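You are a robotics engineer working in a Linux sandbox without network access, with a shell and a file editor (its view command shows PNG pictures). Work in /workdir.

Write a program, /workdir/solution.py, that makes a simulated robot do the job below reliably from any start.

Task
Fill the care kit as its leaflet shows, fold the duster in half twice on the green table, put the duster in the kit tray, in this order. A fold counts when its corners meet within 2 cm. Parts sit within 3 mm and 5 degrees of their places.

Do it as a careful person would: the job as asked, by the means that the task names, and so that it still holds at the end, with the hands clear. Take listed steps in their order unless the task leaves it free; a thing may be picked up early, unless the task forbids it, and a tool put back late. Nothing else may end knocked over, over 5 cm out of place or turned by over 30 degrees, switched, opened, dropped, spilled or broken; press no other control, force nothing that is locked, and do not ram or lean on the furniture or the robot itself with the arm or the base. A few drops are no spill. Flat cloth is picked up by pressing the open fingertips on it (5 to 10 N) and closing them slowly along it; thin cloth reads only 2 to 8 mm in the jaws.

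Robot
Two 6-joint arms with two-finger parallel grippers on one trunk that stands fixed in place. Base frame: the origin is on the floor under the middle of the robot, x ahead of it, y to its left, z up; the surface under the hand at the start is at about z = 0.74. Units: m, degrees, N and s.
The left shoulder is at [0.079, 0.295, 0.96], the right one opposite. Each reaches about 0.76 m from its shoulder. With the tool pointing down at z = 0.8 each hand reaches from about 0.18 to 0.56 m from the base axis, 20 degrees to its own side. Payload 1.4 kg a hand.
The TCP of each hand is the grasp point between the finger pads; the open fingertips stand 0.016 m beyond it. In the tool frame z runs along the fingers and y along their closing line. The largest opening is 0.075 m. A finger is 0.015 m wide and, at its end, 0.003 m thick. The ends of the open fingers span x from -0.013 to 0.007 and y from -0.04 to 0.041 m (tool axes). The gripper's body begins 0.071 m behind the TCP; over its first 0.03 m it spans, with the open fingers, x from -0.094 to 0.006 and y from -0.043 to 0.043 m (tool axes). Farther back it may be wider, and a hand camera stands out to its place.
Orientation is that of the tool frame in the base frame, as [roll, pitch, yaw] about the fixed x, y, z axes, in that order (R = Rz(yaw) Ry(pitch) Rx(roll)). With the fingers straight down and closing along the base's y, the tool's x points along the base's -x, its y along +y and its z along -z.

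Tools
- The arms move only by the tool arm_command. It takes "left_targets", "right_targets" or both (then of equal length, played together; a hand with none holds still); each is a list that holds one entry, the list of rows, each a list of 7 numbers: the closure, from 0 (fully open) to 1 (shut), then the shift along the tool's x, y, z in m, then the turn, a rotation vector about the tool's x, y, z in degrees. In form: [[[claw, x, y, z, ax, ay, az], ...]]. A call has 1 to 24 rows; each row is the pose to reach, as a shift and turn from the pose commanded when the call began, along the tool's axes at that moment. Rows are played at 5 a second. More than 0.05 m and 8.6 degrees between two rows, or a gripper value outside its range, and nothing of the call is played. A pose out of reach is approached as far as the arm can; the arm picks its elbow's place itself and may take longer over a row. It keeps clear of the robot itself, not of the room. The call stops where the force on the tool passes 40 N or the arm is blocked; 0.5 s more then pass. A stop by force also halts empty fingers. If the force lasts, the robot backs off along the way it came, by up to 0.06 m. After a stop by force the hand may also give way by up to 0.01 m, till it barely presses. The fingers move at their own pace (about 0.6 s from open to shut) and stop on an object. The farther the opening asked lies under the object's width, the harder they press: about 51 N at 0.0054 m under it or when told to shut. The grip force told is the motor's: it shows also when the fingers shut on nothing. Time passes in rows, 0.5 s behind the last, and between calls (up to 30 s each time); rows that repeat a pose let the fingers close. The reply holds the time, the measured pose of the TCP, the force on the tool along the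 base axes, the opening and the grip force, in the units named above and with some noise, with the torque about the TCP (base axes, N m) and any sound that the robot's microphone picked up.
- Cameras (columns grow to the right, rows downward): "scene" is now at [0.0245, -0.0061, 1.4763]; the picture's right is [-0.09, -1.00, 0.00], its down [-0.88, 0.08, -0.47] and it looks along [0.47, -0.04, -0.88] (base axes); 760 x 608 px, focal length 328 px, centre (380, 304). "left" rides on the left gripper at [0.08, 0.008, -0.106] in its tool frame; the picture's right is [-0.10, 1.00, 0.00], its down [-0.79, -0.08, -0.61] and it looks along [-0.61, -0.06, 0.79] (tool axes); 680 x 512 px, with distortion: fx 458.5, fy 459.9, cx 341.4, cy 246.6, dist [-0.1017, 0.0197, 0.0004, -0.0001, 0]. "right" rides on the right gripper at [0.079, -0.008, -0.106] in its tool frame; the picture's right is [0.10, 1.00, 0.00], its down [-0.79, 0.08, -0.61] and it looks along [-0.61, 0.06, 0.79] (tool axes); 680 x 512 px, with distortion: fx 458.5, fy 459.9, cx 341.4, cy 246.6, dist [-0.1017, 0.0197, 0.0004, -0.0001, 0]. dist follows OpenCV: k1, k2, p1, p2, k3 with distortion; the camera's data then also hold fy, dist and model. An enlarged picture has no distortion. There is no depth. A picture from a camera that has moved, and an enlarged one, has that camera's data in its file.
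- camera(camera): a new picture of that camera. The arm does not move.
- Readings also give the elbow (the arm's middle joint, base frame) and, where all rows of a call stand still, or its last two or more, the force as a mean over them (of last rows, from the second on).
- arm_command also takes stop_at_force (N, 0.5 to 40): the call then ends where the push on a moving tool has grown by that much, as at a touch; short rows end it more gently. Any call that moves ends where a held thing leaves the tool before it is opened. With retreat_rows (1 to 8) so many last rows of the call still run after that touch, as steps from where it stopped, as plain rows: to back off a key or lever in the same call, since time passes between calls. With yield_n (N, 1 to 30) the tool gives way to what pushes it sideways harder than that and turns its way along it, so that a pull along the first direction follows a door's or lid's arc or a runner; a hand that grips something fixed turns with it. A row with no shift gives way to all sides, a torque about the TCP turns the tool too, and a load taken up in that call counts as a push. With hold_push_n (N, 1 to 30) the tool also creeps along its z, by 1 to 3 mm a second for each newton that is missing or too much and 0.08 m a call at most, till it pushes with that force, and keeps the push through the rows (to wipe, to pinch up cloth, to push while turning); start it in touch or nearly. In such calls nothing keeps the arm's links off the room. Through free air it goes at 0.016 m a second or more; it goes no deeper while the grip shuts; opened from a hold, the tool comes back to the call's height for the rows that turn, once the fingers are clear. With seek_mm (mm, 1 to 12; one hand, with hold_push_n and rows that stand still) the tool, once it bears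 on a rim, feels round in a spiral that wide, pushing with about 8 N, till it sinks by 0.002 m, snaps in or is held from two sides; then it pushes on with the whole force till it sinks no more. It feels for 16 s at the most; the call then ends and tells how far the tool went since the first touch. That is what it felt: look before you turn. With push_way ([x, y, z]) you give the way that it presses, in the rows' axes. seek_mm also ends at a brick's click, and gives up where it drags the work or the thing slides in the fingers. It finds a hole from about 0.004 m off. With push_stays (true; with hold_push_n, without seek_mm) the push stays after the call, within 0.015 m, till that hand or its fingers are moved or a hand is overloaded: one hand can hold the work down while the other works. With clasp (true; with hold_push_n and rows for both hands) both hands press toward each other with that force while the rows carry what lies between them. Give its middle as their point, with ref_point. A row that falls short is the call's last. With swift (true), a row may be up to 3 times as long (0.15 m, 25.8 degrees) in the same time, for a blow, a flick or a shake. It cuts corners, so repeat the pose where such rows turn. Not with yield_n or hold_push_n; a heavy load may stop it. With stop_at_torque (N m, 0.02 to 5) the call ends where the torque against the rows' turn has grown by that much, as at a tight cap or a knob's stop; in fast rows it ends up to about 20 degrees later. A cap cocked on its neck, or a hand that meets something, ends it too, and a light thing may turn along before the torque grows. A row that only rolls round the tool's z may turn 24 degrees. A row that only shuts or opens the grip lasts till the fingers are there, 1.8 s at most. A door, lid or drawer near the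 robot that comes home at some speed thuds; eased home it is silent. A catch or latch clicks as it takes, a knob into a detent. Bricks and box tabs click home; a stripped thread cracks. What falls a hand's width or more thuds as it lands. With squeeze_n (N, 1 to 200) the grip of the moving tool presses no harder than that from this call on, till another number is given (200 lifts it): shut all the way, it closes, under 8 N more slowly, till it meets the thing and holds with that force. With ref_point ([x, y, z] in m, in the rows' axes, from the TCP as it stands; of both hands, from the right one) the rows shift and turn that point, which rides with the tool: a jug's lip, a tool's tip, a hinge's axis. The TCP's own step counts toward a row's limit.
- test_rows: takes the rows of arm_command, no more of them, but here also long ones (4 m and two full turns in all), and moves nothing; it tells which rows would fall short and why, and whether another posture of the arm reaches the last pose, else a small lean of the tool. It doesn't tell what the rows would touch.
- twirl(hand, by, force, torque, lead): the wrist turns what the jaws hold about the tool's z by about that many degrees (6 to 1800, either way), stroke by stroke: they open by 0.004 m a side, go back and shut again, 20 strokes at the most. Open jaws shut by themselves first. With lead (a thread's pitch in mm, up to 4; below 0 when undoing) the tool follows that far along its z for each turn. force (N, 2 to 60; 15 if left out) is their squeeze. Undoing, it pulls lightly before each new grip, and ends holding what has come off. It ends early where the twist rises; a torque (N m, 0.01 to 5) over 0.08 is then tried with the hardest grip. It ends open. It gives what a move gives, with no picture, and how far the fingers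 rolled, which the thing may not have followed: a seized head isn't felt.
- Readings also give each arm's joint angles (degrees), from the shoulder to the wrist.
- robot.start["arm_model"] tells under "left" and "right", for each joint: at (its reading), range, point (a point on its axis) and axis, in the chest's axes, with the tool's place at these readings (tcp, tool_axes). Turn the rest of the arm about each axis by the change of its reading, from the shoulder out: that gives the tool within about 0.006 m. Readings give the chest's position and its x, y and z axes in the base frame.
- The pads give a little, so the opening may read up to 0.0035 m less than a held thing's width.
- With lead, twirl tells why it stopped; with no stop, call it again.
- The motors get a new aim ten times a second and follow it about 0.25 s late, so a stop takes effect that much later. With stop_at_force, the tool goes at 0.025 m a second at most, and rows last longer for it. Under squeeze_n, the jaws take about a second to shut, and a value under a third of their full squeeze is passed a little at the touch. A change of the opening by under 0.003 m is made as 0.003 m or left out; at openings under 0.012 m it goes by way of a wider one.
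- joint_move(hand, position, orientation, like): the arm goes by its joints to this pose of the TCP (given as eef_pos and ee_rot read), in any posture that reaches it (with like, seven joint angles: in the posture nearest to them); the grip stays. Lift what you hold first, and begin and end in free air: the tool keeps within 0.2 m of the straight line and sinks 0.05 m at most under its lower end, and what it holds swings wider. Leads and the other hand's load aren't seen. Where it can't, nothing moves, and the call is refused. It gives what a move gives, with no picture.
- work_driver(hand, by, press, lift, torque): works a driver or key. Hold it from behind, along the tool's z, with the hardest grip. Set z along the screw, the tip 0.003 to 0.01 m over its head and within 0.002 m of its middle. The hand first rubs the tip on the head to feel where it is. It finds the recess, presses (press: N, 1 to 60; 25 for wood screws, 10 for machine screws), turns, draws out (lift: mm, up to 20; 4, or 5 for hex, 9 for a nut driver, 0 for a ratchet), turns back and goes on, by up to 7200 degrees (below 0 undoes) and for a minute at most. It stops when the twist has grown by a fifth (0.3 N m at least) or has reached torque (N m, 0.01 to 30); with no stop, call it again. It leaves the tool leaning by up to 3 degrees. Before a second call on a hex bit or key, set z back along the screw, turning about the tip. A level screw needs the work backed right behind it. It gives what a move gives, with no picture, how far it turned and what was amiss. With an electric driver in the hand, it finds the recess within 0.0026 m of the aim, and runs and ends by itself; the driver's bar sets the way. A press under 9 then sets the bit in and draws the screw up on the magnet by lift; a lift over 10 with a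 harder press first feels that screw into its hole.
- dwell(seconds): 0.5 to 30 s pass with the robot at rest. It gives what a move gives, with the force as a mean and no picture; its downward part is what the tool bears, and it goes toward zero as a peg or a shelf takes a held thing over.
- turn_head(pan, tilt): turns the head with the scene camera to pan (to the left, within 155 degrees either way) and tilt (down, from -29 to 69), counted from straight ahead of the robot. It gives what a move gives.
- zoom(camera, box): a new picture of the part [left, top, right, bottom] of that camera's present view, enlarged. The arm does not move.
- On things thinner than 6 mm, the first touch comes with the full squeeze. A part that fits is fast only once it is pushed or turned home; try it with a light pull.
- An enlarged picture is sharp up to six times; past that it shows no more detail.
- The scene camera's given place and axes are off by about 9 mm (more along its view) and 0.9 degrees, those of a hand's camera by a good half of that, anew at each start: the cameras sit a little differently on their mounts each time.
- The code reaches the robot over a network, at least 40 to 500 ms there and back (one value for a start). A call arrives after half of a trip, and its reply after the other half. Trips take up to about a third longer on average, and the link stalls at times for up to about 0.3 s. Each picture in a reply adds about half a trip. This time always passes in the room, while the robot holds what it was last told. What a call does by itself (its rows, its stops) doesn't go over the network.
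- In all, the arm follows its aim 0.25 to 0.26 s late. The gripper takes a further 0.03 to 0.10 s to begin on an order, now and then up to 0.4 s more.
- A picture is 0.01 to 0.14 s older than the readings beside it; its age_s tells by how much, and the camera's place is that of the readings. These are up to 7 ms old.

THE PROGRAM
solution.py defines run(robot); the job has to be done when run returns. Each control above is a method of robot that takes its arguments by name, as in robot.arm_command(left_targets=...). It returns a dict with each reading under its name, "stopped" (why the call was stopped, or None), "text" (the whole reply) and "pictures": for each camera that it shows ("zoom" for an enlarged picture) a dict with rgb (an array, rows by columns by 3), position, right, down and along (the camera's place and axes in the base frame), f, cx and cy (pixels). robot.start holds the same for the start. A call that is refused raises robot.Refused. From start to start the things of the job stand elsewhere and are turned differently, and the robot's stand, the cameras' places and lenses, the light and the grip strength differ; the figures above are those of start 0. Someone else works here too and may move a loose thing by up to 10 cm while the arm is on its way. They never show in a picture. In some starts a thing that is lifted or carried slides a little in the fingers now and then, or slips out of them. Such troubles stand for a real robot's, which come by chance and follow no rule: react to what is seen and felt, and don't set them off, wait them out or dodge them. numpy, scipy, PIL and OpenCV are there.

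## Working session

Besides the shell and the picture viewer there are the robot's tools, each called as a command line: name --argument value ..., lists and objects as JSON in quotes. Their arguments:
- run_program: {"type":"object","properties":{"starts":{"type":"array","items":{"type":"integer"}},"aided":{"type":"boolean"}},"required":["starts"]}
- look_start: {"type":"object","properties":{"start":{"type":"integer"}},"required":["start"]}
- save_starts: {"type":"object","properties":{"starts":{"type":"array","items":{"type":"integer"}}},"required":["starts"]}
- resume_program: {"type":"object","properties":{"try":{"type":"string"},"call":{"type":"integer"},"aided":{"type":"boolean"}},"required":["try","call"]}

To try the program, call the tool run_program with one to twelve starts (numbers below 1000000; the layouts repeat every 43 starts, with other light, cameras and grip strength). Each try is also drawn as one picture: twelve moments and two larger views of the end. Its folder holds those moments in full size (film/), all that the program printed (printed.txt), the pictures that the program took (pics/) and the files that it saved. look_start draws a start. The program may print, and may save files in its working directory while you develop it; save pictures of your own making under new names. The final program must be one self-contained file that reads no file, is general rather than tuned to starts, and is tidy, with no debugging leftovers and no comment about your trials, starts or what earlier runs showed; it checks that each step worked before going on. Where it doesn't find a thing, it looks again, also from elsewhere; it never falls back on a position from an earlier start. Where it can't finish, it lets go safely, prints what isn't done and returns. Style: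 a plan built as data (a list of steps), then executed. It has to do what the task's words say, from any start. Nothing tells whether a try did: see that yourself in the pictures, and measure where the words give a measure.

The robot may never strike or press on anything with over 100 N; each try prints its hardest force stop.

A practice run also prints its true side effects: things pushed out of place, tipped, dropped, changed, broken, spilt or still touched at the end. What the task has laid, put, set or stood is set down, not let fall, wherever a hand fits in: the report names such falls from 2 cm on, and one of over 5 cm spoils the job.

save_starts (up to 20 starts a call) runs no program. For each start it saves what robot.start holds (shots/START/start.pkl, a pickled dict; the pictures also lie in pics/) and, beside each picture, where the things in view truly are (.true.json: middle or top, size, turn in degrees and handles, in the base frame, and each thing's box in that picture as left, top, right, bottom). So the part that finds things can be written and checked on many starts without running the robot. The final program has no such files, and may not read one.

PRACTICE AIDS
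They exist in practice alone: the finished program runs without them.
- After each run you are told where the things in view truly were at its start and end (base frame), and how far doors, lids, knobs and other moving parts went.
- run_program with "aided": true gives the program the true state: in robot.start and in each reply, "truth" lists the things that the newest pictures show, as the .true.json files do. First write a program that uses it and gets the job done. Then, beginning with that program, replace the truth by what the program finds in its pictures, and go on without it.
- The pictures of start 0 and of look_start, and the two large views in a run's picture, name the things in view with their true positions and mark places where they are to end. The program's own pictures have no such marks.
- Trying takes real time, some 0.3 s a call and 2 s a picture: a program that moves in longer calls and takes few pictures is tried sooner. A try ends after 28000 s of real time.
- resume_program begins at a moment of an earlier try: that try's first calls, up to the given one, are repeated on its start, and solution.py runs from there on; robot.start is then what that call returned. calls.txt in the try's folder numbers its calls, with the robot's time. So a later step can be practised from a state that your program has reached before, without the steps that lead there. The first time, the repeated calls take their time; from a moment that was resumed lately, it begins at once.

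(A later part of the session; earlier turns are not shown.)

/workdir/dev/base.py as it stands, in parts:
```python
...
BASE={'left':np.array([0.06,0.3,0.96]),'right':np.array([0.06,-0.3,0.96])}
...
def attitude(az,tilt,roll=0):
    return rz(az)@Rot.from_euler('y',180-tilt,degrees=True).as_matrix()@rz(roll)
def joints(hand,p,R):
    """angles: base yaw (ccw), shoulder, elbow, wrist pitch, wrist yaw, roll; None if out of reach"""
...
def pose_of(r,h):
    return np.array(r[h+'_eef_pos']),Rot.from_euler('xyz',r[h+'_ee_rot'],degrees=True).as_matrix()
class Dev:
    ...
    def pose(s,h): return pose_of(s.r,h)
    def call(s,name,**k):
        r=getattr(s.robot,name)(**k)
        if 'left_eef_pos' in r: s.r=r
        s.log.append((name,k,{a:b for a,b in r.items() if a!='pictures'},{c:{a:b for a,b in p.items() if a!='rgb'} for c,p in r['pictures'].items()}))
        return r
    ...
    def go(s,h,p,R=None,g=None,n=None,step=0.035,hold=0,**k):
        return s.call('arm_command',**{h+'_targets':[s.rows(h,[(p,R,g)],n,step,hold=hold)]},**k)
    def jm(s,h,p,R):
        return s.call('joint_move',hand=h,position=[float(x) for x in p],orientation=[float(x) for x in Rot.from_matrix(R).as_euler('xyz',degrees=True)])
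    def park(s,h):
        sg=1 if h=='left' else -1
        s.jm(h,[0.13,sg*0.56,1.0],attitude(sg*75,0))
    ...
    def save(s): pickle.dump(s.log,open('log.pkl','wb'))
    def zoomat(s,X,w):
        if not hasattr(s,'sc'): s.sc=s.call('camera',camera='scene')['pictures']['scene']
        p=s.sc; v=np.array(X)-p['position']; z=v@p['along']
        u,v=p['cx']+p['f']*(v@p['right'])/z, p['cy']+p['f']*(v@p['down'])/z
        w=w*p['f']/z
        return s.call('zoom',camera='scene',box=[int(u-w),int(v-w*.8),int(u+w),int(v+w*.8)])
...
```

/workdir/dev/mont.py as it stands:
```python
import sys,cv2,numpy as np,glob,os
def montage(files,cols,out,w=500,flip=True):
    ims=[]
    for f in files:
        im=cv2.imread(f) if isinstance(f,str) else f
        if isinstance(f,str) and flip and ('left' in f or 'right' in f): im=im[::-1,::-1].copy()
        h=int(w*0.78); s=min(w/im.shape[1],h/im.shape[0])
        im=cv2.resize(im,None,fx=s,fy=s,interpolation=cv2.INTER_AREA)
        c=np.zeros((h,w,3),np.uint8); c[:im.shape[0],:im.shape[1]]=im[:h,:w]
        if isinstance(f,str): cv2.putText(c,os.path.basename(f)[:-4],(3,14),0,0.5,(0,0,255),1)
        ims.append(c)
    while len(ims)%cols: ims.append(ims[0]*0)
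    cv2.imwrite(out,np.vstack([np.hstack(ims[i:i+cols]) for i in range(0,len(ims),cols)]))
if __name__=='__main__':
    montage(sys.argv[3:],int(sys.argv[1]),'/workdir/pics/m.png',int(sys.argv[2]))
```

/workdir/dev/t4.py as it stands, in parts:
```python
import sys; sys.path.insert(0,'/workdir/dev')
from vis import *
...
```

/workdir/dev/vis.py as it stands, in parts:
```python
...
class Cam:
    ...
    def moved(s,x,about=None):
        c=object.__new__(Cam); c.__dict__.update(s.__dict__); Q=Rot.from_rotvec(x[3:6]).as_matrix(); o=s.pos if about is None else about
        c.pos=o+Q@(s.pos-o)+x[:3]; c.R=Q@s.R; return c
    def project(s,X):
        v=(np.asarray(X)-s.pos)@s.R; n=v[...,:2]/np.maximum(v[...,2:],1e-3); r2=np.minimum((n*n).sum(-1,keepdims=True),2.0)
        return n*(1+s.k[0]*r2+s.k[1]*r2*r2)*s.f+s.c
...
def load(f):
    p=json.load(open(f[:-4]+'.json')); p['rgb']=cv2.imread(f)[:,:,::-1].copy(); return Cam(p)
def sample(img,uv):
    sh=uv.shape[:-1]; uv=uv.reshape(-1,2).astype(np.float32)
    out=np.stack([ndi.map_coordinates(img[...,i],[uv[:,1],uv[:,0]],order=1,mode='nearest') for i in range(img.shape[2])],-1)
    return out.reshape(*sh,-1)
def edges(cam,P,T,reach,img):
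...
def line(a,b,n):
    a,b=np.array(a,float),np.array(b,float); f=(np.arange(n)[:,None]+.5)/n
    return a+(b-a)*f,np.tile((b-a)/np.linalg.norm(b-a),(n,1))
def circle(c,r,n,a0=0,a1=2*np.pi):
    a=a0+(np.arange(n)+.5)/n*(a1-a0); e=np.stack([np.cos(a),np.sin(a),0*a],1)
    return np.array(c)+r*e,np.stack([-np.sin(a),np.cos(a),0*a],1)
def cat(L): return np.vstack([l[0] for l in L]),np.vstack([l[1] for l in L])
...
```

View /workdir/pics/m.png

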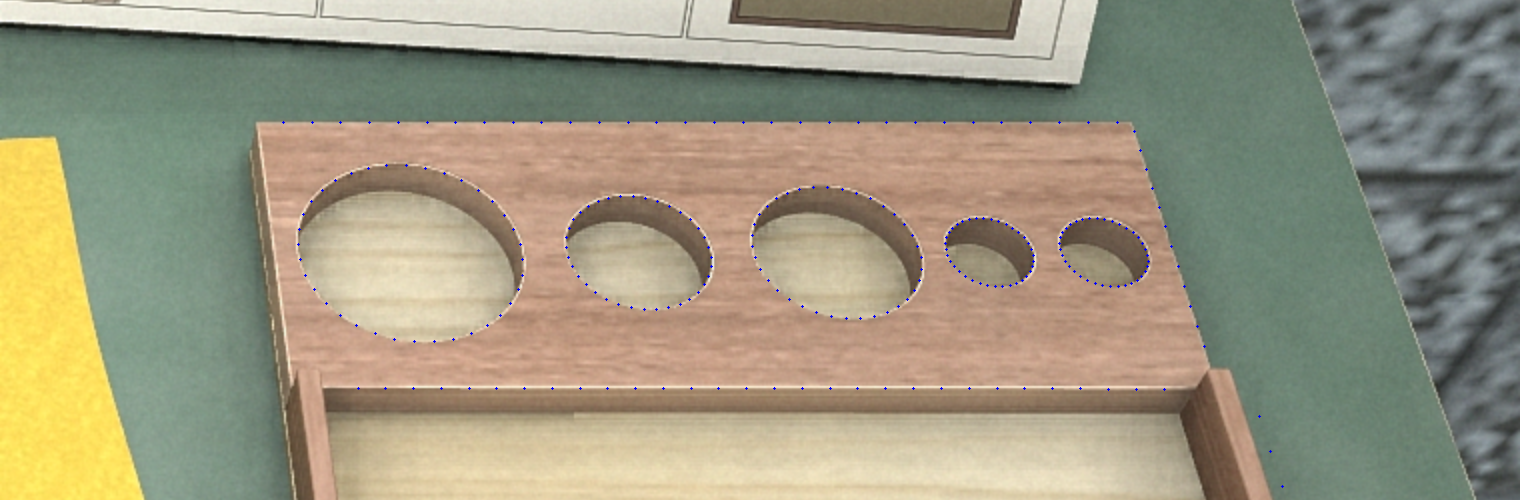

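```bash
cd /workdir; cat > dev/t5.py <<'E'
import sys; sys.path.insert(0,'/workdir/dev')
from vis import *
from base import pose_of
from mont import montage
HY=[.0812,.0217,-.0299,-.0696,-.0994]; HR=[.0292,.0188,.0217,.0112,.0112]; zb=.757
def traymodel(o):
    L=[line([.158,.118,zb],[.158,-.118,zb],30),line([.08,-.118,zb],[.158,-.118,zb],12),line([.08,.118,zb],[.158,.118,zb],12),line([.07,.11,zb],[.07,-.11,zb],30)]
    for y,r in zip(HY,HR): L.append(circle([.114,y,zb],r,int(r*1000)+14))
    P,T=cat(L); return P+o,T
D='/workdir/runs/007_start0/'
log=pickle.load(open(D+'log.pkl','rb'))
R=[log[i-1][2] for i,l in enumerate(log) if l[0]=='camera' and l[1]['camera']=='right']
ims=[]
P,T=traymodel([.43,-.286,0])
for f,r in zip(sorted(glob.glob(D+'pics/*right.png'))[1:],R):
    c=load(f); c.c=c.c-.5; I=cv2.GaussianBlur(c.rgb.astype(np.float32),(0,0),1); tcp,Rt=pose_of(r,'right')
    L=np.log(I+10)*100; L=np.dstack([L[...,0]*.5,(L[...,0]-L[...,1])*2])
    best=None; rng=np.random.default_rng(0)
    G=ndi.gaussian_gradient_magnitude(L,(1,1,0)); G=np.minimum(np.linalg.norm(G,axis=2),5); G=ndi.gaussian_filter(G,2)[...,None]
    X=rng.normal(size=(4000,6))*[.006,.01,.006,.03,.03,.03]
    sc=[sample(G,c.moved(x,tcp).project(P)).mean() for x in X]
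    for x in X[np.argsort(sc)[-10:]]:
        for reach in (12,8,6,4,3,2):
            e,n,ok=edges(c.moved(x,tcp),P,T,reach,L)
            q=least_squares(lambda x:np.r_[((c.moved(x,tcp).project(P[ok])-e[ok])*n[ok]).sum(1),x[:3]/.02,x[3:]/.1],x,loss='cauchy',f_scale=reach/4,x_scale=.01); x=q.x
        k=(np.abs(q.fun)<.6).sum()
        if best is None or k>best[0]: best=(k,x)
    k,x=best; print(f[-13:],k,len(P),tcp,x[:3]*1e3,np.degrees(x[3:]),'tool',x[:3]@Rt*1e3,np.degrees(x[3:]@Rt))
    im=c.rgb[:,:,::-1].copy()
    for u in c.project(P): cv2.circle(im,tuple(np.round(u).astype(int)),1,(0,0,255),-1)
    for u in c.moved(x,tcp).project(P): cv2.circle(im,tuple(np.round(u).astype(int)),1,(255,0,0),-1)
    ims.append(im[::-1,::-1].copy())
montage(ims,3,'/workdir/pics/m.png',500)
E
time python3 dev/t5.py
```

```text
006_right.png 187 244 [ 0.4475 -0.2865  0.9   ] [-2.5503 -1.6714  3.5175] [-0.6985  3.7899  1.7964] tool [ 1.8939 -1.6714 -3.9102] [ 0.3726  3.7899 -1.8911]
010_right.png 186 244 [ 0.5266 -0.2854  0.8391] [-5.5526  0.0828 -1.4695] [-0.95    3.875   2.0178] tool [ 5.6499  0.0785 -1.0342] [ 0.0065  3.885  -2.2129]
013_right.png 87 244 [ 0.5465 -0.2061  0.7991] [-5.0766 -4.523  -0.7393] [-1.4047  3.8017  2.286 ] tool [ 5.5502 -3.599  -1.7376] [-0.2897  3.977  -2.3983]
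016_right.png 105 244 [ 0.5482 -0.3756  0.7995] [-6.3861  2.7623 -1.4344] [-0.3046  4.1117  1.6645] tool [ 6.7357  1.6378 -1.5554] [ 0.2028  4.0032 -1.9242]
020_right.png 153 244 [ 0.5477 -0.2864  0.8007] [-3.3967 -3.6757 -2.8092] [-0.8269  3.3005  1.4905] tool [ 5.5437 -1.4848  0.0554] [-1.5528  3.2703 -0.8322]
023_right.png 112 244 [ 0.3959 -0.2855  0.8411] [ 1.2243 -3.3456  7.2472] [0.2859 3.657  2.509 ] tool [-1.2243 -3.3583 -7.2414] [-0.2859  3.6527 -2.5153]
real	0m3.684s
user	0m3.702s
sys	0m0.077s
```

View /workdir/pics/m.png

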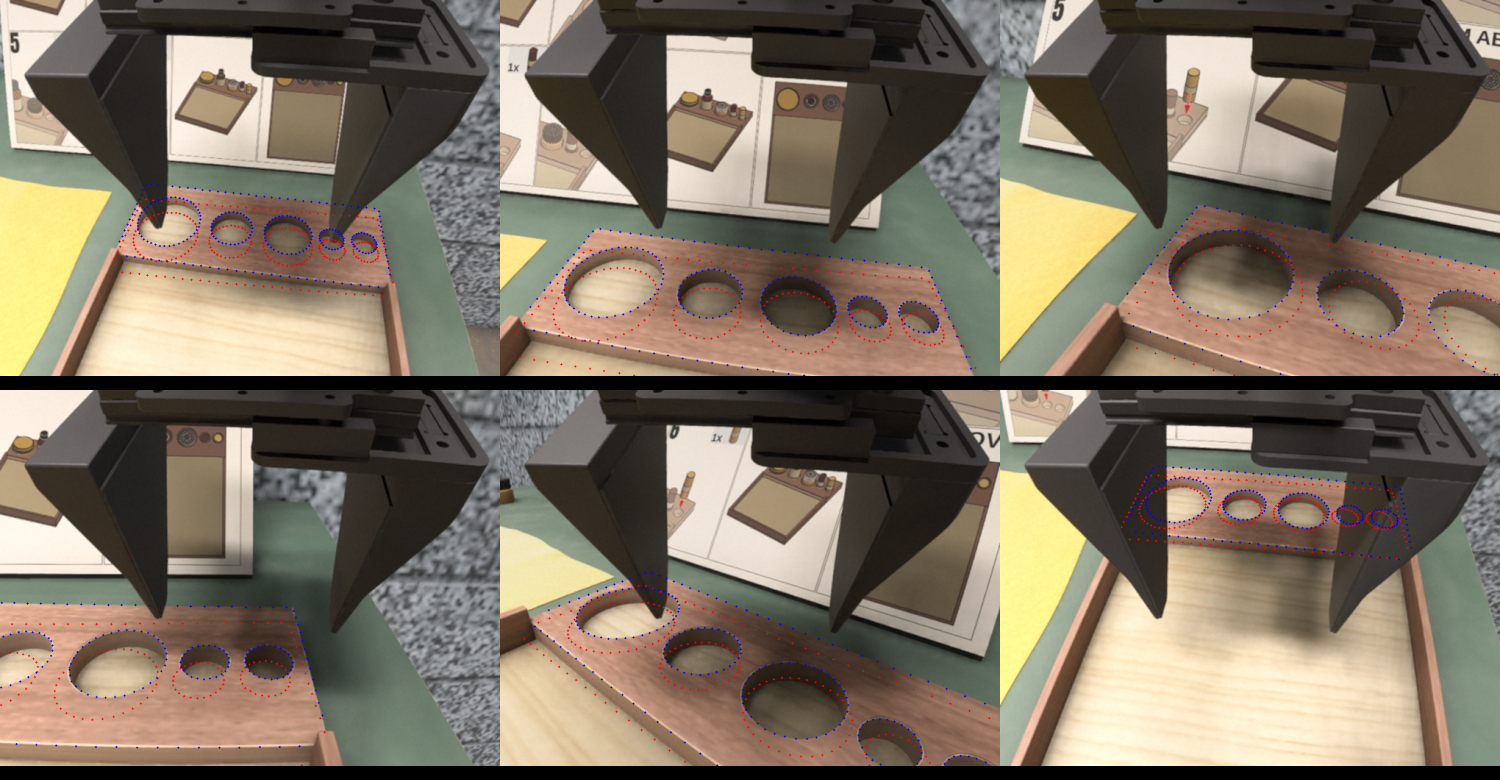

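```bash
cd /workdir
cat > dev/e5.py <<'E'
def run(robot):
    d=Dev(robot)
    d.park('right'); d.park('left'); d.call('turn_head',pan=0,tilt=54)
    r=d.call('camera',camera='scene'); d.sc=r['pictures']['scene']
    T=r['truth']; tab=[t for t in T if t['name']=='green table'][0]['top']; tr=[t for t in T if t['name']=='kit tray' and 'top' in t][0]['top']
    cl=np.array([t for t in T if t['name']=='duster'][0]['centre'])
    for dx,dy in((-.16,.25),(-.16,-.25),(.16,.25),(.16,-.25)):
        d.zoomat([tab[0]+dx,tab[1]+dy,.74],0.29)
    d.zoomat(cl,0.24)
    def radial(h,p): return np.degrees(np.arctan2(p[1]-BASE[h][1],p[0]-BASE[h][0]))
    def visit(h,p,daz,tilt):
        p=np.array(p,float)
        for t in range(tilt,60,3):
            R=attitude(radial(h,p)+daz,t); q,dd=joints(h,p,R)
            if q is not None and dd<0.508 and abs(q[3])<85: break
        else: return False
        q=d.pose(h)[0]
        if np.linalg.norm(q-p)>0.12 and min(p[2],q[2])<0.86: d.go(h,[q[0],q[1],max(q[2],.87)],None); d.go(h,[p[0],p[1],max(p[2],.87)],R)
        d.go(h,p,R); d.call('camera',camera=h); return True
    for h,sg in(('left',1),('right',-1)):
        d.jm(h,[cl[0]-.08,cl[1]+sg*.1,0.97],attitude(radial(h,cl),5))
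        visit(h,[cl[0]-.05,cl[1]+sg*.03,0.80],0,10)
        d.call('zoom',camera=h,box=[180,110,520,366])
        d.go(h,d.pose(h)[0],None,1.0,n=1,hold=3); d.call('zoom',camera=h,box=[180,110,520,366])
        d.go(h,d.pose(h)[0],None,0.0,n=1,hold=3)
        for dx,dy,z,daz,t in [(-.12,.05,.98,0,0),(-.05,.0,.93,sg*35,10),(-.15,.1,.90,0,25),(0.0,.1,.90,-sg*25,20),(-.14,.14,.80,sg*20,0),(.06,.12,.80,sg*15,25),(-.16,-.02,.85,0,35),(-.06,-.1,.88,0,15)]:
            visit(h,[cl[0]+dx,cl[1]+sg*dy,z],daz,t)
        if h=='left':
            for t in T:
                if t['name'] in('polish tin','oil bottle','buffing brush','filler stick'):
                    c=np.array(t['centre']); u=c-BASE[h]; u[2]=0; u/=np.linalg.norm(u)
                    p=c-u*0.035; p[2]=0.85
                    if visit(h,p,0,15): pass
        else:
            for dx,dy,z,daz,t in [(.05,0,.88,0,10),(.15,.06,.81,0,25),(.15,-.06,.81,15,25),(0.0,0,.82,0,0)]:
                visit(h,[tr[0]+dx,tr[1]+dy,z],daz,t)
        q=d.pose(h)[0]; d.go(h,[min(q[0],.45),q[1],.95],None); d.park(h)
    d.save()
E
cat dev/base.py dev/e5.py > solution.py
```

```text
(no output)
```

run_program --starts '[3,7,14,22,25,37]' --aided true

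```text
start 3: the program ran to its end; ended at 132 s after 111 calls; force stops 0; side effects: none; picture: runs/011_start3/film.png
truly, at the start (base frame, m): polish tin middle [0.363, 0.351, 0.755], turned -98.0 degrees; oil bottle middle [0.323, 0.249, 0.779], turned -37.0 degrees; buffing brush middle [0.419, 0.24, 0.759], turned -152.0 degrees; filler stick middle [0.545, 0.255, 0.765], turned -129.0 degrees; filler stick middle [0.47, 0.305, 0.765], turned -72.0 degrees; duster middle [0.499, 0.02, 0.74], its own corners [[0.316, 0.17, 0.741], [0.35, -0.152, 0.741], [0.672, -0.124, 0.744], [0.638, 0.197, 0.741]], 100% lying open; green table top [0.585, -0.02, 0.74], turned -90.0 degrees; kit tray top [0.439, -0.286, 0.745], turned -90.0 degrees; kit tray middle [0.48, -0.286, 0.753], turned -90.0 degrees
truly, at the end (base frame, m): polish tin middle [0.363, 0.351, 0.755], turned -98.0 degrees; oil bottle middle [0.323, 0.249, 0.779], turned -37.0 degrees; buffing brush middle [0.419, 0.24, 0.759], turned -152.0 degrees; filler stick middle [0.545, 0.255, 0.765], turned -129.0 degrees; filler stick middle [0.47, 0.305, 0.765], turned -72.0 degrees; duster middle [0.499, 0.02, 0.74], its own corners [[0.316, 0.17, 0.741], [0.35, -0.152, 0.741], [0.672, -0.124, 0.744], [0.638, 0.197, 0.741]], 100% lying open; green table top [0.585, -0.02, 0.74], turned -90.0 degrees; kit tray top [0.439, -0.286, 0.745], turned -90.0 degrees

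start 7: the program ran to its end; ended at 116 s after 111 calls; force stops 0; side effects: none; picture: runs/011_start7/film.png
truly, at the start (base frame, m): polish tin middle [0.378, 0.229, 0.755], turned -151.0 degrees; oil bottle middle [0.523, 0.293, 0.779], turned -14.0 degrees; buffing brush middle [0.482, 0.182, 0.759], turned 55.0 degrees; filler stick middle [0.337, 0.336, 0.765], turned -87.0 degrees; filler stick middle [0.419, 0.32, 0.765], turned 170.0 degrees; duster middle [0.445, -0.034, 0.74], its own corners [[0.276, 0.131, 0.741], [0.283, -0.193, 0.741], [0.606, -0.191, 0.741], [0.599, 0.131, 0.741]], 100% lying open; green table top [0.535, -0.07, 0.74], turned -90.0 degrees; kit tray top [0.389, -0.336, 0.745], turned -90.0 degrees; kit tray middle [0.43, -0.336, 0.753], turned -90.0 degrees
truly, at the end (base frame, m): polish tin middle [0.378, 0.229, 0.755], turned -151.0 degrees; oil bottle middle [0.523, 0.293, 0.779], turned -14.0 degrees; buffing brush middle [0.482, 0.182, 0.759], turned 55.0 degrees; filler stick middle [0.337, 0.336, 0.765], turned -87.0 degrees; filler stick middle [0.419, 0.32, 0.765], turned 170.0 degrees; duster middle [0.445, -0.034, 0.74], its own corners [[0.276, 0.131, 0.741], [0.283, -0.193, 0.741], [0.606, -0.191, 0.741], [0.599, 0.131, 0.741]], 100% lying open; green table top [0.535, -0.07, 0.74], turned -90.0 degrees; kit tray top [0.389, -0.336, 0.745], turned -90.0 degrees

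start 14: the program crashed; ended at 61 s after 67 calls; force stops 0; side effects: none; picture: runs/011_start14/film.png
truly, at the start (base frame, m): polish tin middle [0.423, 0.418, 0.755], turned 28.0 degrees; oil bottle middle [0.679, 0.383, 0.779], turned -144.0 degrees; buffing brush middle [0.544, 0.39, 0.759], turned 39.0 degrees; filler stick middle [0.738, 0.304, 0.765], turned 170.0 degrees; filler stick middle [0.523, 0.318, 0.765], turned 159.0 degrees; duster middle [0.537, 0.109, 0.74], its own corners [[0.358, 0.264, 0.741], [0.383, -0.058, 0.741], [0.705, -0.04, 0.741], [0.68, 0.282, 0.741]], 100% lying open; green table top [0.635, 0.03, 0.74], turned -90.0 degrees; kit tray top [0.489, -0.236, 0.745], turned -90.0 degrees; kit tray middle [0.53, -0.236, 0.753], turned -90.0 degrees
truly, at the end (base frame, m): polish tin middle [0.423, 0.418, 0.755], turned 28.0 degrees; oil bottle middle [0.679, 0.383, 0.779], turned -144.0 degrees; buffing brush middle [0.544, 0.39, 0.759], turned 39.0 degrees; filler stick middle [0.738, 0.304, 0.765], turned 170.0 degrees; filler stick middle [0.523, 0.318, 0.765], turned 159.0 degrees; duster middle [0.537, 0.109, 0.74], its own corners [[0.358, 0.264, 0.741], [0.383, -0.058, 0.741], [0.705, -0.04, 0.741], [0.68, 0.282, 0.741]], 100% lying open; green table top [0.635, 0.03, 0.74], turned -90.0 degrees; kit tray top [0.489, -0.236, 0.745], turned -90.0 degrees
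Traceback (most recent call last):
  File "solution.py", line 110, in run
    d.jm(h,[cl[0]-.08,cl[1]+sg*.1,0.97],attitude(radial(h,cl),5))
    ~~~~^^^^^^^^^^^^^^^^^^^^^^^^^^^^^^^^^^^^^^^^^^^^^^^^^^^^^^^^^
  File "solution.py", line 50, in jm
    return s.call('joint_move',hand=h,position=[float(x) for x in p],orientation=[float(x) for x in Rot.from_matrix(R).as_euler('xyz',degrees=True)])
           ~~~~~~^^^^^^^^^^^^^^^^^^^^^^^^^^^^^^^^^^^^^^^^^^^^^^^^^^^^^^^^^^^^^^^^^^^^^^^^^^^^^^^^^^^^^^^^^^^^^^^^^^^^^^^^^^^^^^^^^^^^^^^^^^^^^^^^^^^^
  File "solution.py", line 31, in call
    r=getattr(s.robot,name)(**k)
Refused: it found no way there; nothing moved

start 22: the program ran to its end; ended at 102 s after 111 calls; force stops 0; side effects: none; picture: runs/011_start22/film.png
truly, at the start (base frame, m): polish tin middle [0.339, 0.359, 0.755], turned -154.0 degrees; oil bottle middle [0.567, 0.349, 0.779], turned 108.0 degrees; buffing brush middle [0.57, 0.228, 0.759], turned -84.0 degrees; filler stick middle [0.458, 0.405, 0.765], turned 178.0 degrees; filler stick middle [0.417, 0.304, 0.765], turned 162.0 degrees; duster middle [0.378, 0.077, 0.74], its own corners [[0.201, 0.235, 0.741], [0.221, -0.088, 0.741], [0.544, -0.074, 0.741], [0.524, 0.248, 0.741]], 100% lying open; green table top [0.485, 0.03, 0.74], turned -90.0 degrees; kit tray top [0.339, -0.236, 0.745], turned -90.0 degrees; kit tray middle [0.38, -0.236, 0.753], turned -90.0 degrees; care kit leaflet middle [0.682, -0.091, 0.873], turned -87.0 degrees
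truly, at the end (base frame, m): polish tin middle [0.339, 0.359, 0.755], turned -154.0 degrees; oil bottle middle [0.567, 0.349, 0.779], turned 108.0 degrees; buffing brush middle [0.57, 0.228, 0.759], turned -84.0 degrees; filler stick middle [0.458, 0.405, 0.765], turned 178.0 degrees; filler stick middle [0.417, 0.304, 0.765], turned 162.0 degrees; duster middle [0.378, 0.077, 0.74], its own corners [[0.201, 0.235, 0.741], [0.221, -0.088, 0.741], [0.544, -0.074, 0.741], [0.524, 0.248, 0.741]], 100% lying open; green table top [0.485, 0.03, 0.74], turned -90.0 degrees; kit tray top [0.339, -0.236, 0.745], turned -90.0 degrees

start 25: the program ran to its end; ended at 112 s after 113 calls; force stops 0; side effects: none; picture: runs/011_start25/film.png
truly, at the start (base frame, m): polish tin middle [0.351, 0.312, 0.755], turned -166.0 degrees; oil bottle middle [0.497, 0.228, 0.779], turned 40.0 degrees; buffing brush middle [0.676, 0.298, 0.759], turned 126.0 degrees; filler stick middle [0.509, 0.336, 0.765], turned -99.0 degrees; filler stick middle [0.457, 0.341, 0.765], turned -20.0 degrees; duster middle [0.465, 0.018, 0.74], its own corners [[0.292, 0.179, 0.741], [0.306, -0.144, 0.741], [0.629, -0.136, 0.741], [0.615, 0.186, 0.741]], 100% lying open; green table top [0.585, -0.02, 0.74], turned -90.0 degrees; kit tray top [0.439, -0.286, 0.745], turned -90.0 degrees; kit tray middle [0.48, -0.286, 0.753], turned -90.0 degrees
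truly, at the end (base frame, m): polish tin middle [0.351, 0.312, 0.755], turned -166.0 degrees; oil bottle middle [0.497, 0.228, 0.779], turned 40.0 degrees; buffing brush middle [0.676, 0.298, 0.759], turned 126.0 degrees; filler stick middle [0.509, 0.336, 0.765], turned -99.0 degrees; filler stick middle [0.457, 0.341, 0.765], turned -20.0 degrees; duster middle [0.465, 0.018, 0.74], its own corners [[0.292, 0.179, 0.741], [0.306, -0.144, 0.741], [0.629, -0.136, 0.741], [0.615, 0.186, 0.741]], 100% lying open; green table top [0.585, -0.02, 0.74], turned -90.0 degrees; kit tray top [0.439, -0.286, 0.745], turned -90.0 degrees

start 37: the program crashed; ended at 60 s after 63 calls; force stops 0; side effects: none; picture: runs/011_start37/film.png
truly, at the start (base frame, m): polish tin middle [0.621, 0.423, 0.755], turned -48.0 degrees; oil bottle middle [0.413, 0.367, 0.779], turned -123.0 degrees; buffing brush middle [0.333, 0.411, 0.759], turned -105.0 degrees; filler stick middle [0.485, 0.3, 0.765], turned 119.0 degrees; filler stick middle [0.483, 0.369, 0.765], turned -23.0 degrees; duster middle [0.484, 0.116, 0.74], its own corners [[0.305, 0.271, 0.741], [0.33, -0.051, 0.741], [0.652, -0.033, 0.741], [0.628, 0.289, 0.741]], 100% lying open; green table top [0.585, 0.03, 0.74], turned -90.0 degrees; kit tray top [0.439, -0.236, 0.745], turned -90.0 degrees; kit tray middle [0.48, -0.236, 0.753], turned -90.0 degrees
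truly, at the end (base frame, m): polish tin middle [0.621, 0.423, 0.755], turned -48.0 degrees; oil bottle middle [0.413, 0.367, 0.779], turned -123.0 degrees; buffing brush middle [0.333, 0.411, 0.759], turned -105.0 degrees; filler stick middle [0.485, 0.3, 0.765], turned 119.0 degrees; filler stick middle [0.483, 0.369, 0.765], turned -23.0 degrees; duster middle [0.484, 0.116, 0.74], its own corners [[0.305, 0.271, 0.741], [0.33, -0.051, 0.741], [0.652, -0.033, 0.741], [0.628, 0.289, 0.741]], 100% lying open; green table top [0.585, 0.03, 0.74], turned -90.0 degrees; kit tray top [0.439, -0.236, 0.745], turned -90.0 degrees
Traceback (most recent call last):
  File "solution.py", line 110, in run
    d.jm(h,[cl[0]-.08,cl[1]+sg*.1,0.97],attitude(radial(h,cl),5))
    ~~~~^^^^^^^^^^^^^^^^^^^^^^^^^^^^^^^^^^^^^^^^^^^^^^^^^^^^^^^^^
  File "solution.py", line 50, in jm
    return s.call('joint_move',hand=h,position=[float(x) for x in p],orientation=[float(x) for x in Rot.from_matrix(R).as_euler('xyz',degrees=True)])
           ~~~~~~^^^^^^^^^^^^^^^^^^^^^^^^^^^^^^^^^^^^^^^^^^^^^^^^^^^^^^^^^^^^^^^^^^^^^^^^^^^^^^^^^^^^^^^^^^^^^^^^^^^^^^^^^^^^^^^^^^^^^^^^^^^^^^^^^^^^
  File "solution.py", line 31, in call
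    r=getattr(s.robot,name)(**k)
Refused: it found no way there; nothing moved
```

```bash
cd /workdir; f=($(ls runs/011_start25/pics/*.png | tail -n +10)); python3 - "${f[@]}" <<'E'
import sys,cv2
sys.path.insert(0,'/workdir/dev')
from mont import montage
f=sys.argv[1:]
sel=[f[i] for i in (1,2,3,7,11,12,13,14,15,17,20,27)]
ims=[cv2.imread(x)[::-1,::-1].copy() for x in sel]
montage(ims,4,'/workdir/pics/m.png',400)
E
```

```text
(no output)
```

View /workdir/pics/m.png

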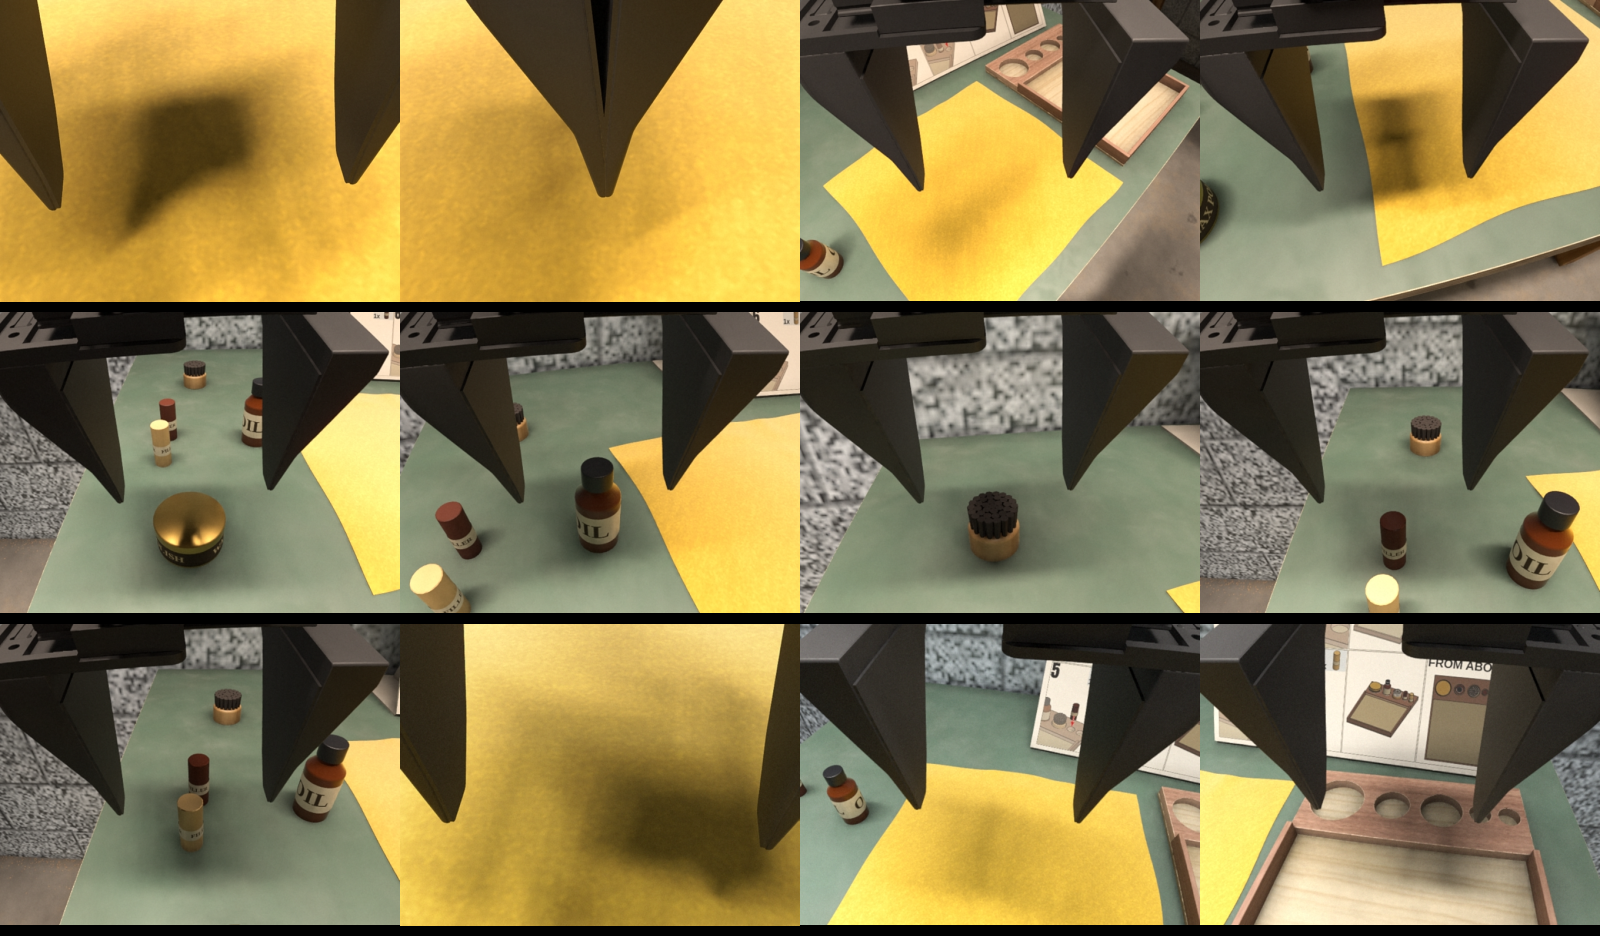

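```bash
cd /workdir; mkdir -p src; cat > src/a_head.py <<'E'
"""Fill the care kit as its leaflet shows, fold the duster twice and lay it in the kit tray."""
from collections import namedtuple

import cv2
import numpy as np
from scipy import ndimage
from scipy.spatial.transform import Rotation

E
cat > src/b_geom.py <<'E'
# ---------------------------------------------------------------- geometry

UP = np.array([0.0, 0.0, 1.0])
TABLE_Z = 0.74


def unit(v):
    v = np.asarray(v, float)
    return v / np.maximum(np.linalg.norm(v, axis=-1, keepdims=True), 1e-12)


def norm(v):
    return np.linalg.norm(v, axis=-1)


def at_height(p, z):
    return np.array([p[0], p[1], z])


def flat(v):
    return at_height(v, 0.0)


def bearing(v):
    return np.degrees(np.arctan2(v[1], v[0]))


def turned(rotvec):
    return cv2.Rodrigues(np.asarray(rotvec, float))[0]


def about_z(degrees):
    return turned(UP * np.radians(degrees))


def rotvec_of(matrix):
    return Rotation.from_matrix(matrix).as_rotvec()


def segment(a, b, n):
    """Points along a straight edge, with their tangents."""
    a, b = np.asarray(a, float), np.asarray(b, float)
    return a + (b - a) * (np.arange(n)[:, None] + 0.5) / n, np.tile(unit(b - a), (n, 1))


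def arc(centre, radius, n, start=0.0, end=2 * np.pi, axes=np.eye(3)):
    """Points along a circular edge, with their tangents."""
    a = (start + (np.arange(n) + 0.5) / n * (end - start))[:, None]
    return (centre + radius * (np.cos(a) * axes[0] + np.sin(a) * axes[1]),
            np.cos(a) * axes[1] - np.sin(a) * axes[0])


def joined(edges):
    return np.vstack([e[0] for e in edges]), np.vstack([e[1] for e in edges])


def solve(residuals, x, mean, sigma, scale, rounds=4):
    """Robust Gauss-Newton fit of x, under a Gaussian prior."""
    x, sigma = np.array(x, float), np.asarray(sigma, float)
    for _ in range(rounds):
        r = residuals(x)
        if not len(r):
            break
        jac = np.stack([(residuals(x + step) - r) / 1e-3 for step in np.diag(sigma * 1e-3)], 1)
        weighted = jac.T / (scale ** 2 + r ** 2)
        x -= sigma * np.linalg.solve(weighted @ jac + np.eye(len(x)), weighted @ r + (x - mean) / sigma)
    return x


E
cat > src/c_view.py <<'E'
# ---------------------------------------------------------------- pictures

class View:
    """A picture and its camera. The columns of `axes` are right, down and along."""

    def __init__(self, picture):
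        self.rgb = np.asarray(picture["rgb"], np.float32)
        self.eye = np.array(picture["position"], float)
        self.axes = Rotation.from_matrix(np.array([picture[k] for k in ("right", "down", "along")]).T).as_matrix()
        self.focal = np.array([picture["f"], picture.get("fy", picture["f"])])
        self.centre = np.array([picture["cx"], picture["cy"]]) - 0.5
        self.lens = np.array(picture.get("dist", (0.0, 0.0)), float)[:2]
        self.size = np.array(self.rgb.shape[1::-1])
        self.smooth = cv2.GaussianBlur(self.rgb, (0, 0), 0.9)
        red, green, blue = np.log(cv2.GaussianBlur(self.rgb, (0, 0), 1.2) + 8).transpose(2, 0, 1)
        self.tones = np.dstack([green, red - green, blue - green])

    def placed(self, eye, axes):
        view = object.__new__(View)
        view.__dict__.update(self.__dict__, eye=eye, axes=axes)
        return view

    def nudged(self, x):
        """The same picture, its camera shifted and turned along its own axes."""
        return self.placed(self.eye + self.axes @ x[:3], self.axes @ turned(x[3:6]))

    def bend(self, n):
        r2 = np.minimum((n * n).sum(-1, keepdims=True), 2.0)
        return 1 + self.lens[0] * r2 + self.lens[1] * r2 * r2

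    def project(self, points):
        v = (np.asarray(points) - self.eye) @ self.axes
        n = v[..., :2] / np.maximum(v[..., 2:], 1e-3)
        return n * self.bend(n) * self.focal + self.centre

    def ray(self, pixels):
        n = seen = (np.asarray(pixels, float) - self.centre) / self.focal
        for _ in range(6):
            n = seen / self.bend(n)
        return np.concatenate([n, np.ones_like(n[..., :1])], -1) @ self.axes.T

    def on_plane(self, pixels, z):
        ray = self.ray(pixels)
        return self.eye + ray * (z - self.eye[2]) / np.minimum(ray[..., 2:], -1e-3)

    def shows(self, pixels, margin=2):
        return ((pixels >= margin) & (pixels < self.size - 1 - margin)).all(-1)

    def pixels_per_mm(self, point):
        return self.focal[0] * 1e-3 / ((point - self.eye) @ self.axes[:, 2])

    def normals(self, points, tangents):
        """Where edge points appear, and the direction across the edge there."""
        pixels = self.project(points)
        along = unit(self.project(points + tangents * 1e-4) - pixels)
        return pixels, np.stack([-along[:, 1], along[:, 0]], 1)


def sample(image, pixels):
    """The image's values at a two-dimensional array of pixels."""
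    pixels = np.clip(pixels, -1, 4000).astype(np.float32)
    parts = [cv2.remap(image, pixels[i:i + 30000], None, cv2.INTER_LINEAR, borderMode=cv2.BORDER_REPLICATE)
             for i in range(0, len(pixels), 30000)]
    return np.concatenate(parts).reshape(*pixels.shape[:2], -1)


def largest_patch(mask):
    count, labels, stats, _ = cv2.connectedComponentsWithStats(mask.astype(np.uint8))
    return labels == 1 + stats[1:, cv2.CC_STAT_AREA].argmax() if count > 1 else np.zeros(mask.shape, bool)


def border(mask):
    """The pixels round a mask's largest patch, in order."""
    contours = cv2.findContours(mask.astype(np.uint8), cv2.RETR_EXTERNAL, cv2.CHAIN_APPROX_NONE)[0]
    return max(contours, key=cv2.contourArea)[:, 0].astype(float) if contours else np.zeros((0, 2))


Edges = namedtuple("Edges", "index pixels normals")


def find_edges(view, points, tangents, reach, image=None, free=None):
    """For each point of a model edge, the strongest edge in the picture within `reach` pixels across it."""
    image = view.smooth if image is None else image
    pixels, normals = view.normals(points, tangents)
    offsets = np.arange(-reach - 0.5, reach + 0.6, 0.5)
    profile = sample(image, pixels[:, None] + normals[:, None] * offsets[:, None])
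    slope = norm(profile[:, 2:] - profile[:, :-2])
    peak = np.clip(slope.argmax(1), 1, slope.shape[1] - 2)
    before, top, after = (slope[np.arange(len(peak)), peak + k] for k in (-1, 0, 1))
    offset = offsets[peak + 1] + 0.25 * (before - after) / np.minimum(before - 2 * top + after, -1e-6)
    good = (top >= before) & (top >= after) & (top > 1.5) & view.shows(pixels, reach + 1)
    if free is not None:
        good &= sample(free, pixels[:, None])[:, 0, 0] > 0.5
    return Edges(np.flatnonzero(good), (pixels + normals * offset[:, None])[good], normals[good])


def misfit(view, points, edges):
    """How many pixels the model's points lie off the edges found for them."""
    return ((view.project(points[edges.index]) - edges.pixels) * edges.normals).sum(1)


def best_shift(view, points, tangents, reach, image=None, free=None):
    """The shift in pixels that lays a model's edges best on the picture's."""
    image = view.smooth if image is None else image
    pixels, normals = view.normals(points, tangents)
    step = max(1.5, reach / 25)
    image = cv2.GaussianBlur(image, (0, 0), step / 1.5)
    steps = np.arange(-reach, reach + 0.1, step)
    shifts = np.stack(np.meshgrid(steps, steps), -1).reshape(-1, 1, 2)
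    at = pixels + shifts
    across = norm(sample(image, at + normals * step) - sample(image, at - normals * step))
    along = norm(sample(image, at + normals[:, ::-1] * (step, -step)) - sample(image, at - normals[:, ::-1] * (step, -step)))
    worth = (across - along) / (across + along + 12) * view.shows(at)
    if free is not None:
        worth *= sample(free, at)[..., 0]
    return shifts[worth.sum(1).argmax(), 0]


E
cat > src/d_things.py <<'E'
# ---------------------------------------------------------------- table and duster

TABLE_SIZE = np.array([0.61, 0.89])
DUSTER_SIDE = 0.323
DUSTER_Z = TABLE_Z + 0.001


def greenness(view):
    """About 1 on the green table, lit or in shadow, and 0 on everything else."""
    red, blue = view.tones[..., 1], view.tones[..., 2]
    green = np.minimum(-red, -(red + blue) / 1.3)
    likely = green[(green > 0.1) & (view.tones[..., 0] > 3.9)]
    typical = np.median(likely) if likely.size > 500 else 0.25
    return np.clip(1 + (green - typical + 0.06) / 0.12, 0, 1)


def yellowness(view):
    """About 1 on the yellow duster and 0 on the table, the tray and the robot."""
    red, blue = view.tones[..., 1], view.tones[..., 2]
    return np.clip((-blue - 0.33) / 0.2, 0, 1) * np.clip((red + 0.15) / 0.08, 0, 1) * np.clip((0.55 - red) / 0.1, 0, 1)


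def table_corners(place):
    signs = np.array([[-1, 1], [-1, -1], [1, -1], [1, 1]])
    corners = np.c_[signs * TABLE_SIZE / 2, np.zeros(4)] @ about_z(np.degrees(place[2])).T
    return corners + (place[0], place[1], TABLE_Z)


def table_edges(place):
    c = table_corners(place)
    return joined([segment(c[i], c[(i + 1) % 4], 80) for i in range(4)])


def find_table(view):
    """The table's middle and turn, roughly, or None."""
    mask = largest_patch(cv2.morphologyEx((greenness(view) > 0.6).astype(np.uint8), cv2.MORPH_OPEN, np.ones((5, 5))))
    if mask.sum() < 2000:
        return None
    points = view.on_plane(border(mask), TABLE_Z)[:, :2].astype(np.float32)
    middle, sides, angle = cv2.minAreaRect(points * 1000)
    if norm(np.sort(sides) / 1000 - TABLE_SIZE) > 0.12:
        return None
    angle += 90 * (sides[0] > sides[1])
    return np.array([middle[0] / 1000, middle[1] / 1000, np.radians((angle + 90) % 180 - 90)])


def fit_table(wide, close, place):
    """Lays the table's rim on its pictures. Returns the table's place and the scene camera's mounting error."""
    mean = np.r_[np.zeros(6), place]
    sigma = np.r_[0.005, 0.005, 0.009, [0.009] * 3, 0.1, 0.1, 0.1]
    x, green = mean, {id(view): greenness(view) for view in [wide] + close}
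    for views, reach in (([wide], 9), ([wide], 5), ([wide], 3), (close, 6), (close, 4), (close, 3)):
        points, tangents = table_edges(x[6:])
        seen = []
        for view in views:
            edges = find_edges(view.nudged(x), points, tangents, reach, green[id(view)] * 100)
            sides = edges.pixels[:, None] + edges.normals[:, None] * np.array([-7, -4, 4, 7])[:, None]
            across = sample(green[id(view)], sides)[..., 0] if len(sides) else np.zeros((0, 4))
            clean = (across[:, :2].min(1) > 0.7) & (across[:, 2:].max(1) < 0.4)
            seen.append((view, Edges(*(part[clean] for part in edges))))

        def residuals(x):
            points = table_edges(x[6:])[0]
            return np.concatenate([misfit(view.nudged(x), points, edges) for view, edges in seen])

        x = solve(residuals, x, mean, sigma, reach / 3)
    return x[6:], x[:6], int((np.abs(residuals(x)) < 1).sum())


def duster_rim(view, z=DUSTER_Z):
    """The duster's outline on the table, anticlockwise with a point every 4 mm, or None."""
    mask = cv2.morphologyEx((yellowness(view) > 0.5).astype(np.uint8), cv2.MORPH_OPEN, np.ones((3, 3)))
    pixels = border(mask)
    if len(pixels) < 100:
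        return None
    points = ndimage.gaussian_filter1d(view.on_plane(pixels, z), 2, axis=0, mode="wrap")
    way = np.r_[0, np.cumsum(norm(np.diff(points, axis=0)))]
    points = np.stack([np.interp(np.arange(0, way[-1], 0.004), way, c) for c in points.T], 1)
    tangents = unit(np.roll(points, -1, 0) - np.roll(points, 1, 0))
    edges = find_edges(view, points, tangents, 3)
    points[edges.index] = view.on_plane(edges.pixels, z)
    return points, tangents


E
cat > dev/lib.py <<'E'
import glob, json, pickle, sys, os, time
for f in sorted(glob.glob('/workdir/src/*.py')): exec(compile(open(f).read(),f,'exec'))
np.set_printoptions(precision=4,suppress=True,linewidth=170)
sys.path.insert(0,'/workdir/dev')
from mont import montage
def load(f):
    p=json.load(open(f[:-4]+'.json')); p['rgb']=cv2.imread(f)[:,:,::-1].copy(); return View(p)
def rundir(s,run): return f'/workdir/runs/{run}_start{s}/'
def files(s,run): return sorted(glob.glob(rundir(s,run)+'pics/*.png'))[3:]
def truth0(s):
    return json.load(open(f'/workdir/shots/{s%43}/pics/000_scene.true.json'))['things']
def draw(view,P=None,col=(255,0,0),im=None,px=None):
    if im is None: im=np.ascontiguousarray(view.rgb[:,:,::-1].astype(np.uint8))
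    for u in (view.project(P) if px is None else px):
        if abs(u).max()<5000: cv2.circle(im,tuple(np.round(u).astype(int)),1,col,-1)
    return im
SURV=[(s,'010') for s in [1,2,5,11,13,16,20,27,31,36,39,42]]+[(s,'011') for s in [3,7,14,22,25,37]]
E
cat > dev/t6.py <<'E'
exec(open('/workdir/dev/lib.py').read())
ims=[];out={}
for s,run in SURV:
    V=[load(f) for f in files(s,run)[:5]]; T=truth0(s); tab=[t for t in T if t['name']=='green table'][0]['top']
    p=find_table(V[0])
    if p is None: print(s,'none'); ims.append(cv2.cvtColor((greenness(V[0])*255).astype(np.uint8),8)); continue
    t=time.time(); place,x,n=fit_table(V[0],V[1:5],p); out[s]=(place,x)
    print(s,(p[:2]-tab[:2])*1e3,(place[:2]-tab[:2])*1e3,np.degrees(place[2]).round(2),x[:3]*1e3,np.degrees(x[3:]),n,round(time.time()-t,2))
    if s in(16,20,2): ims.append(cv2.cvtColor((greenness(V[0])*255).astype(np.uint8),8)); ims.append(draw(V[3].nudged(x),table_edges(place)[0],im=cv2.cvtColor((greenness(V[3])*255).astype(np.uint8),8)))
pickle.dump(out,open('/workdir/dev/tab.pkl','wb'))
montage(ims,3,'/workdir/pics/m.png',450)
E
python3 dev/t6.py
```

```text
1 none
2 [4.8362 5.26  ] [-1.3388 -0.4149] -0.07 [-0.0143  3.5826 16.1588] [ 0.0335  0.2204 -0.1584] 279 0.05
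5 none
11 none
13 none
16 none
20 none
27 [17.5264 13.5352] [ 3.1469 12.3137] 1.3 [-0.0031  1.1119  5.1788] [-0.4444  0.1262 -0.0925] 321 0.05
31 [ 2.1176 -0.9386] [-10.324    3.7065] -0.0 [ 0.0116  3.666  16.5925] [-0.2037 -0.1261  0.093 ] 288 0.05
36 none
39 none
42 none
3 none
7 none
14 [-3.4045  2.5801] [-25.1845 -11.0075] 0.02 [-0.0341  5.0819 22.9777] [-0.0867  0.5937 -0.4327] 269 0.05
22 none
25 [-21.5507  -4.9744] [-12.682   -3.8775] 0.14 [ 0.0028 -1.1333 -5.1595] [ 0.6421 -0.0255  0.0216] 226 0.05
37 none
```

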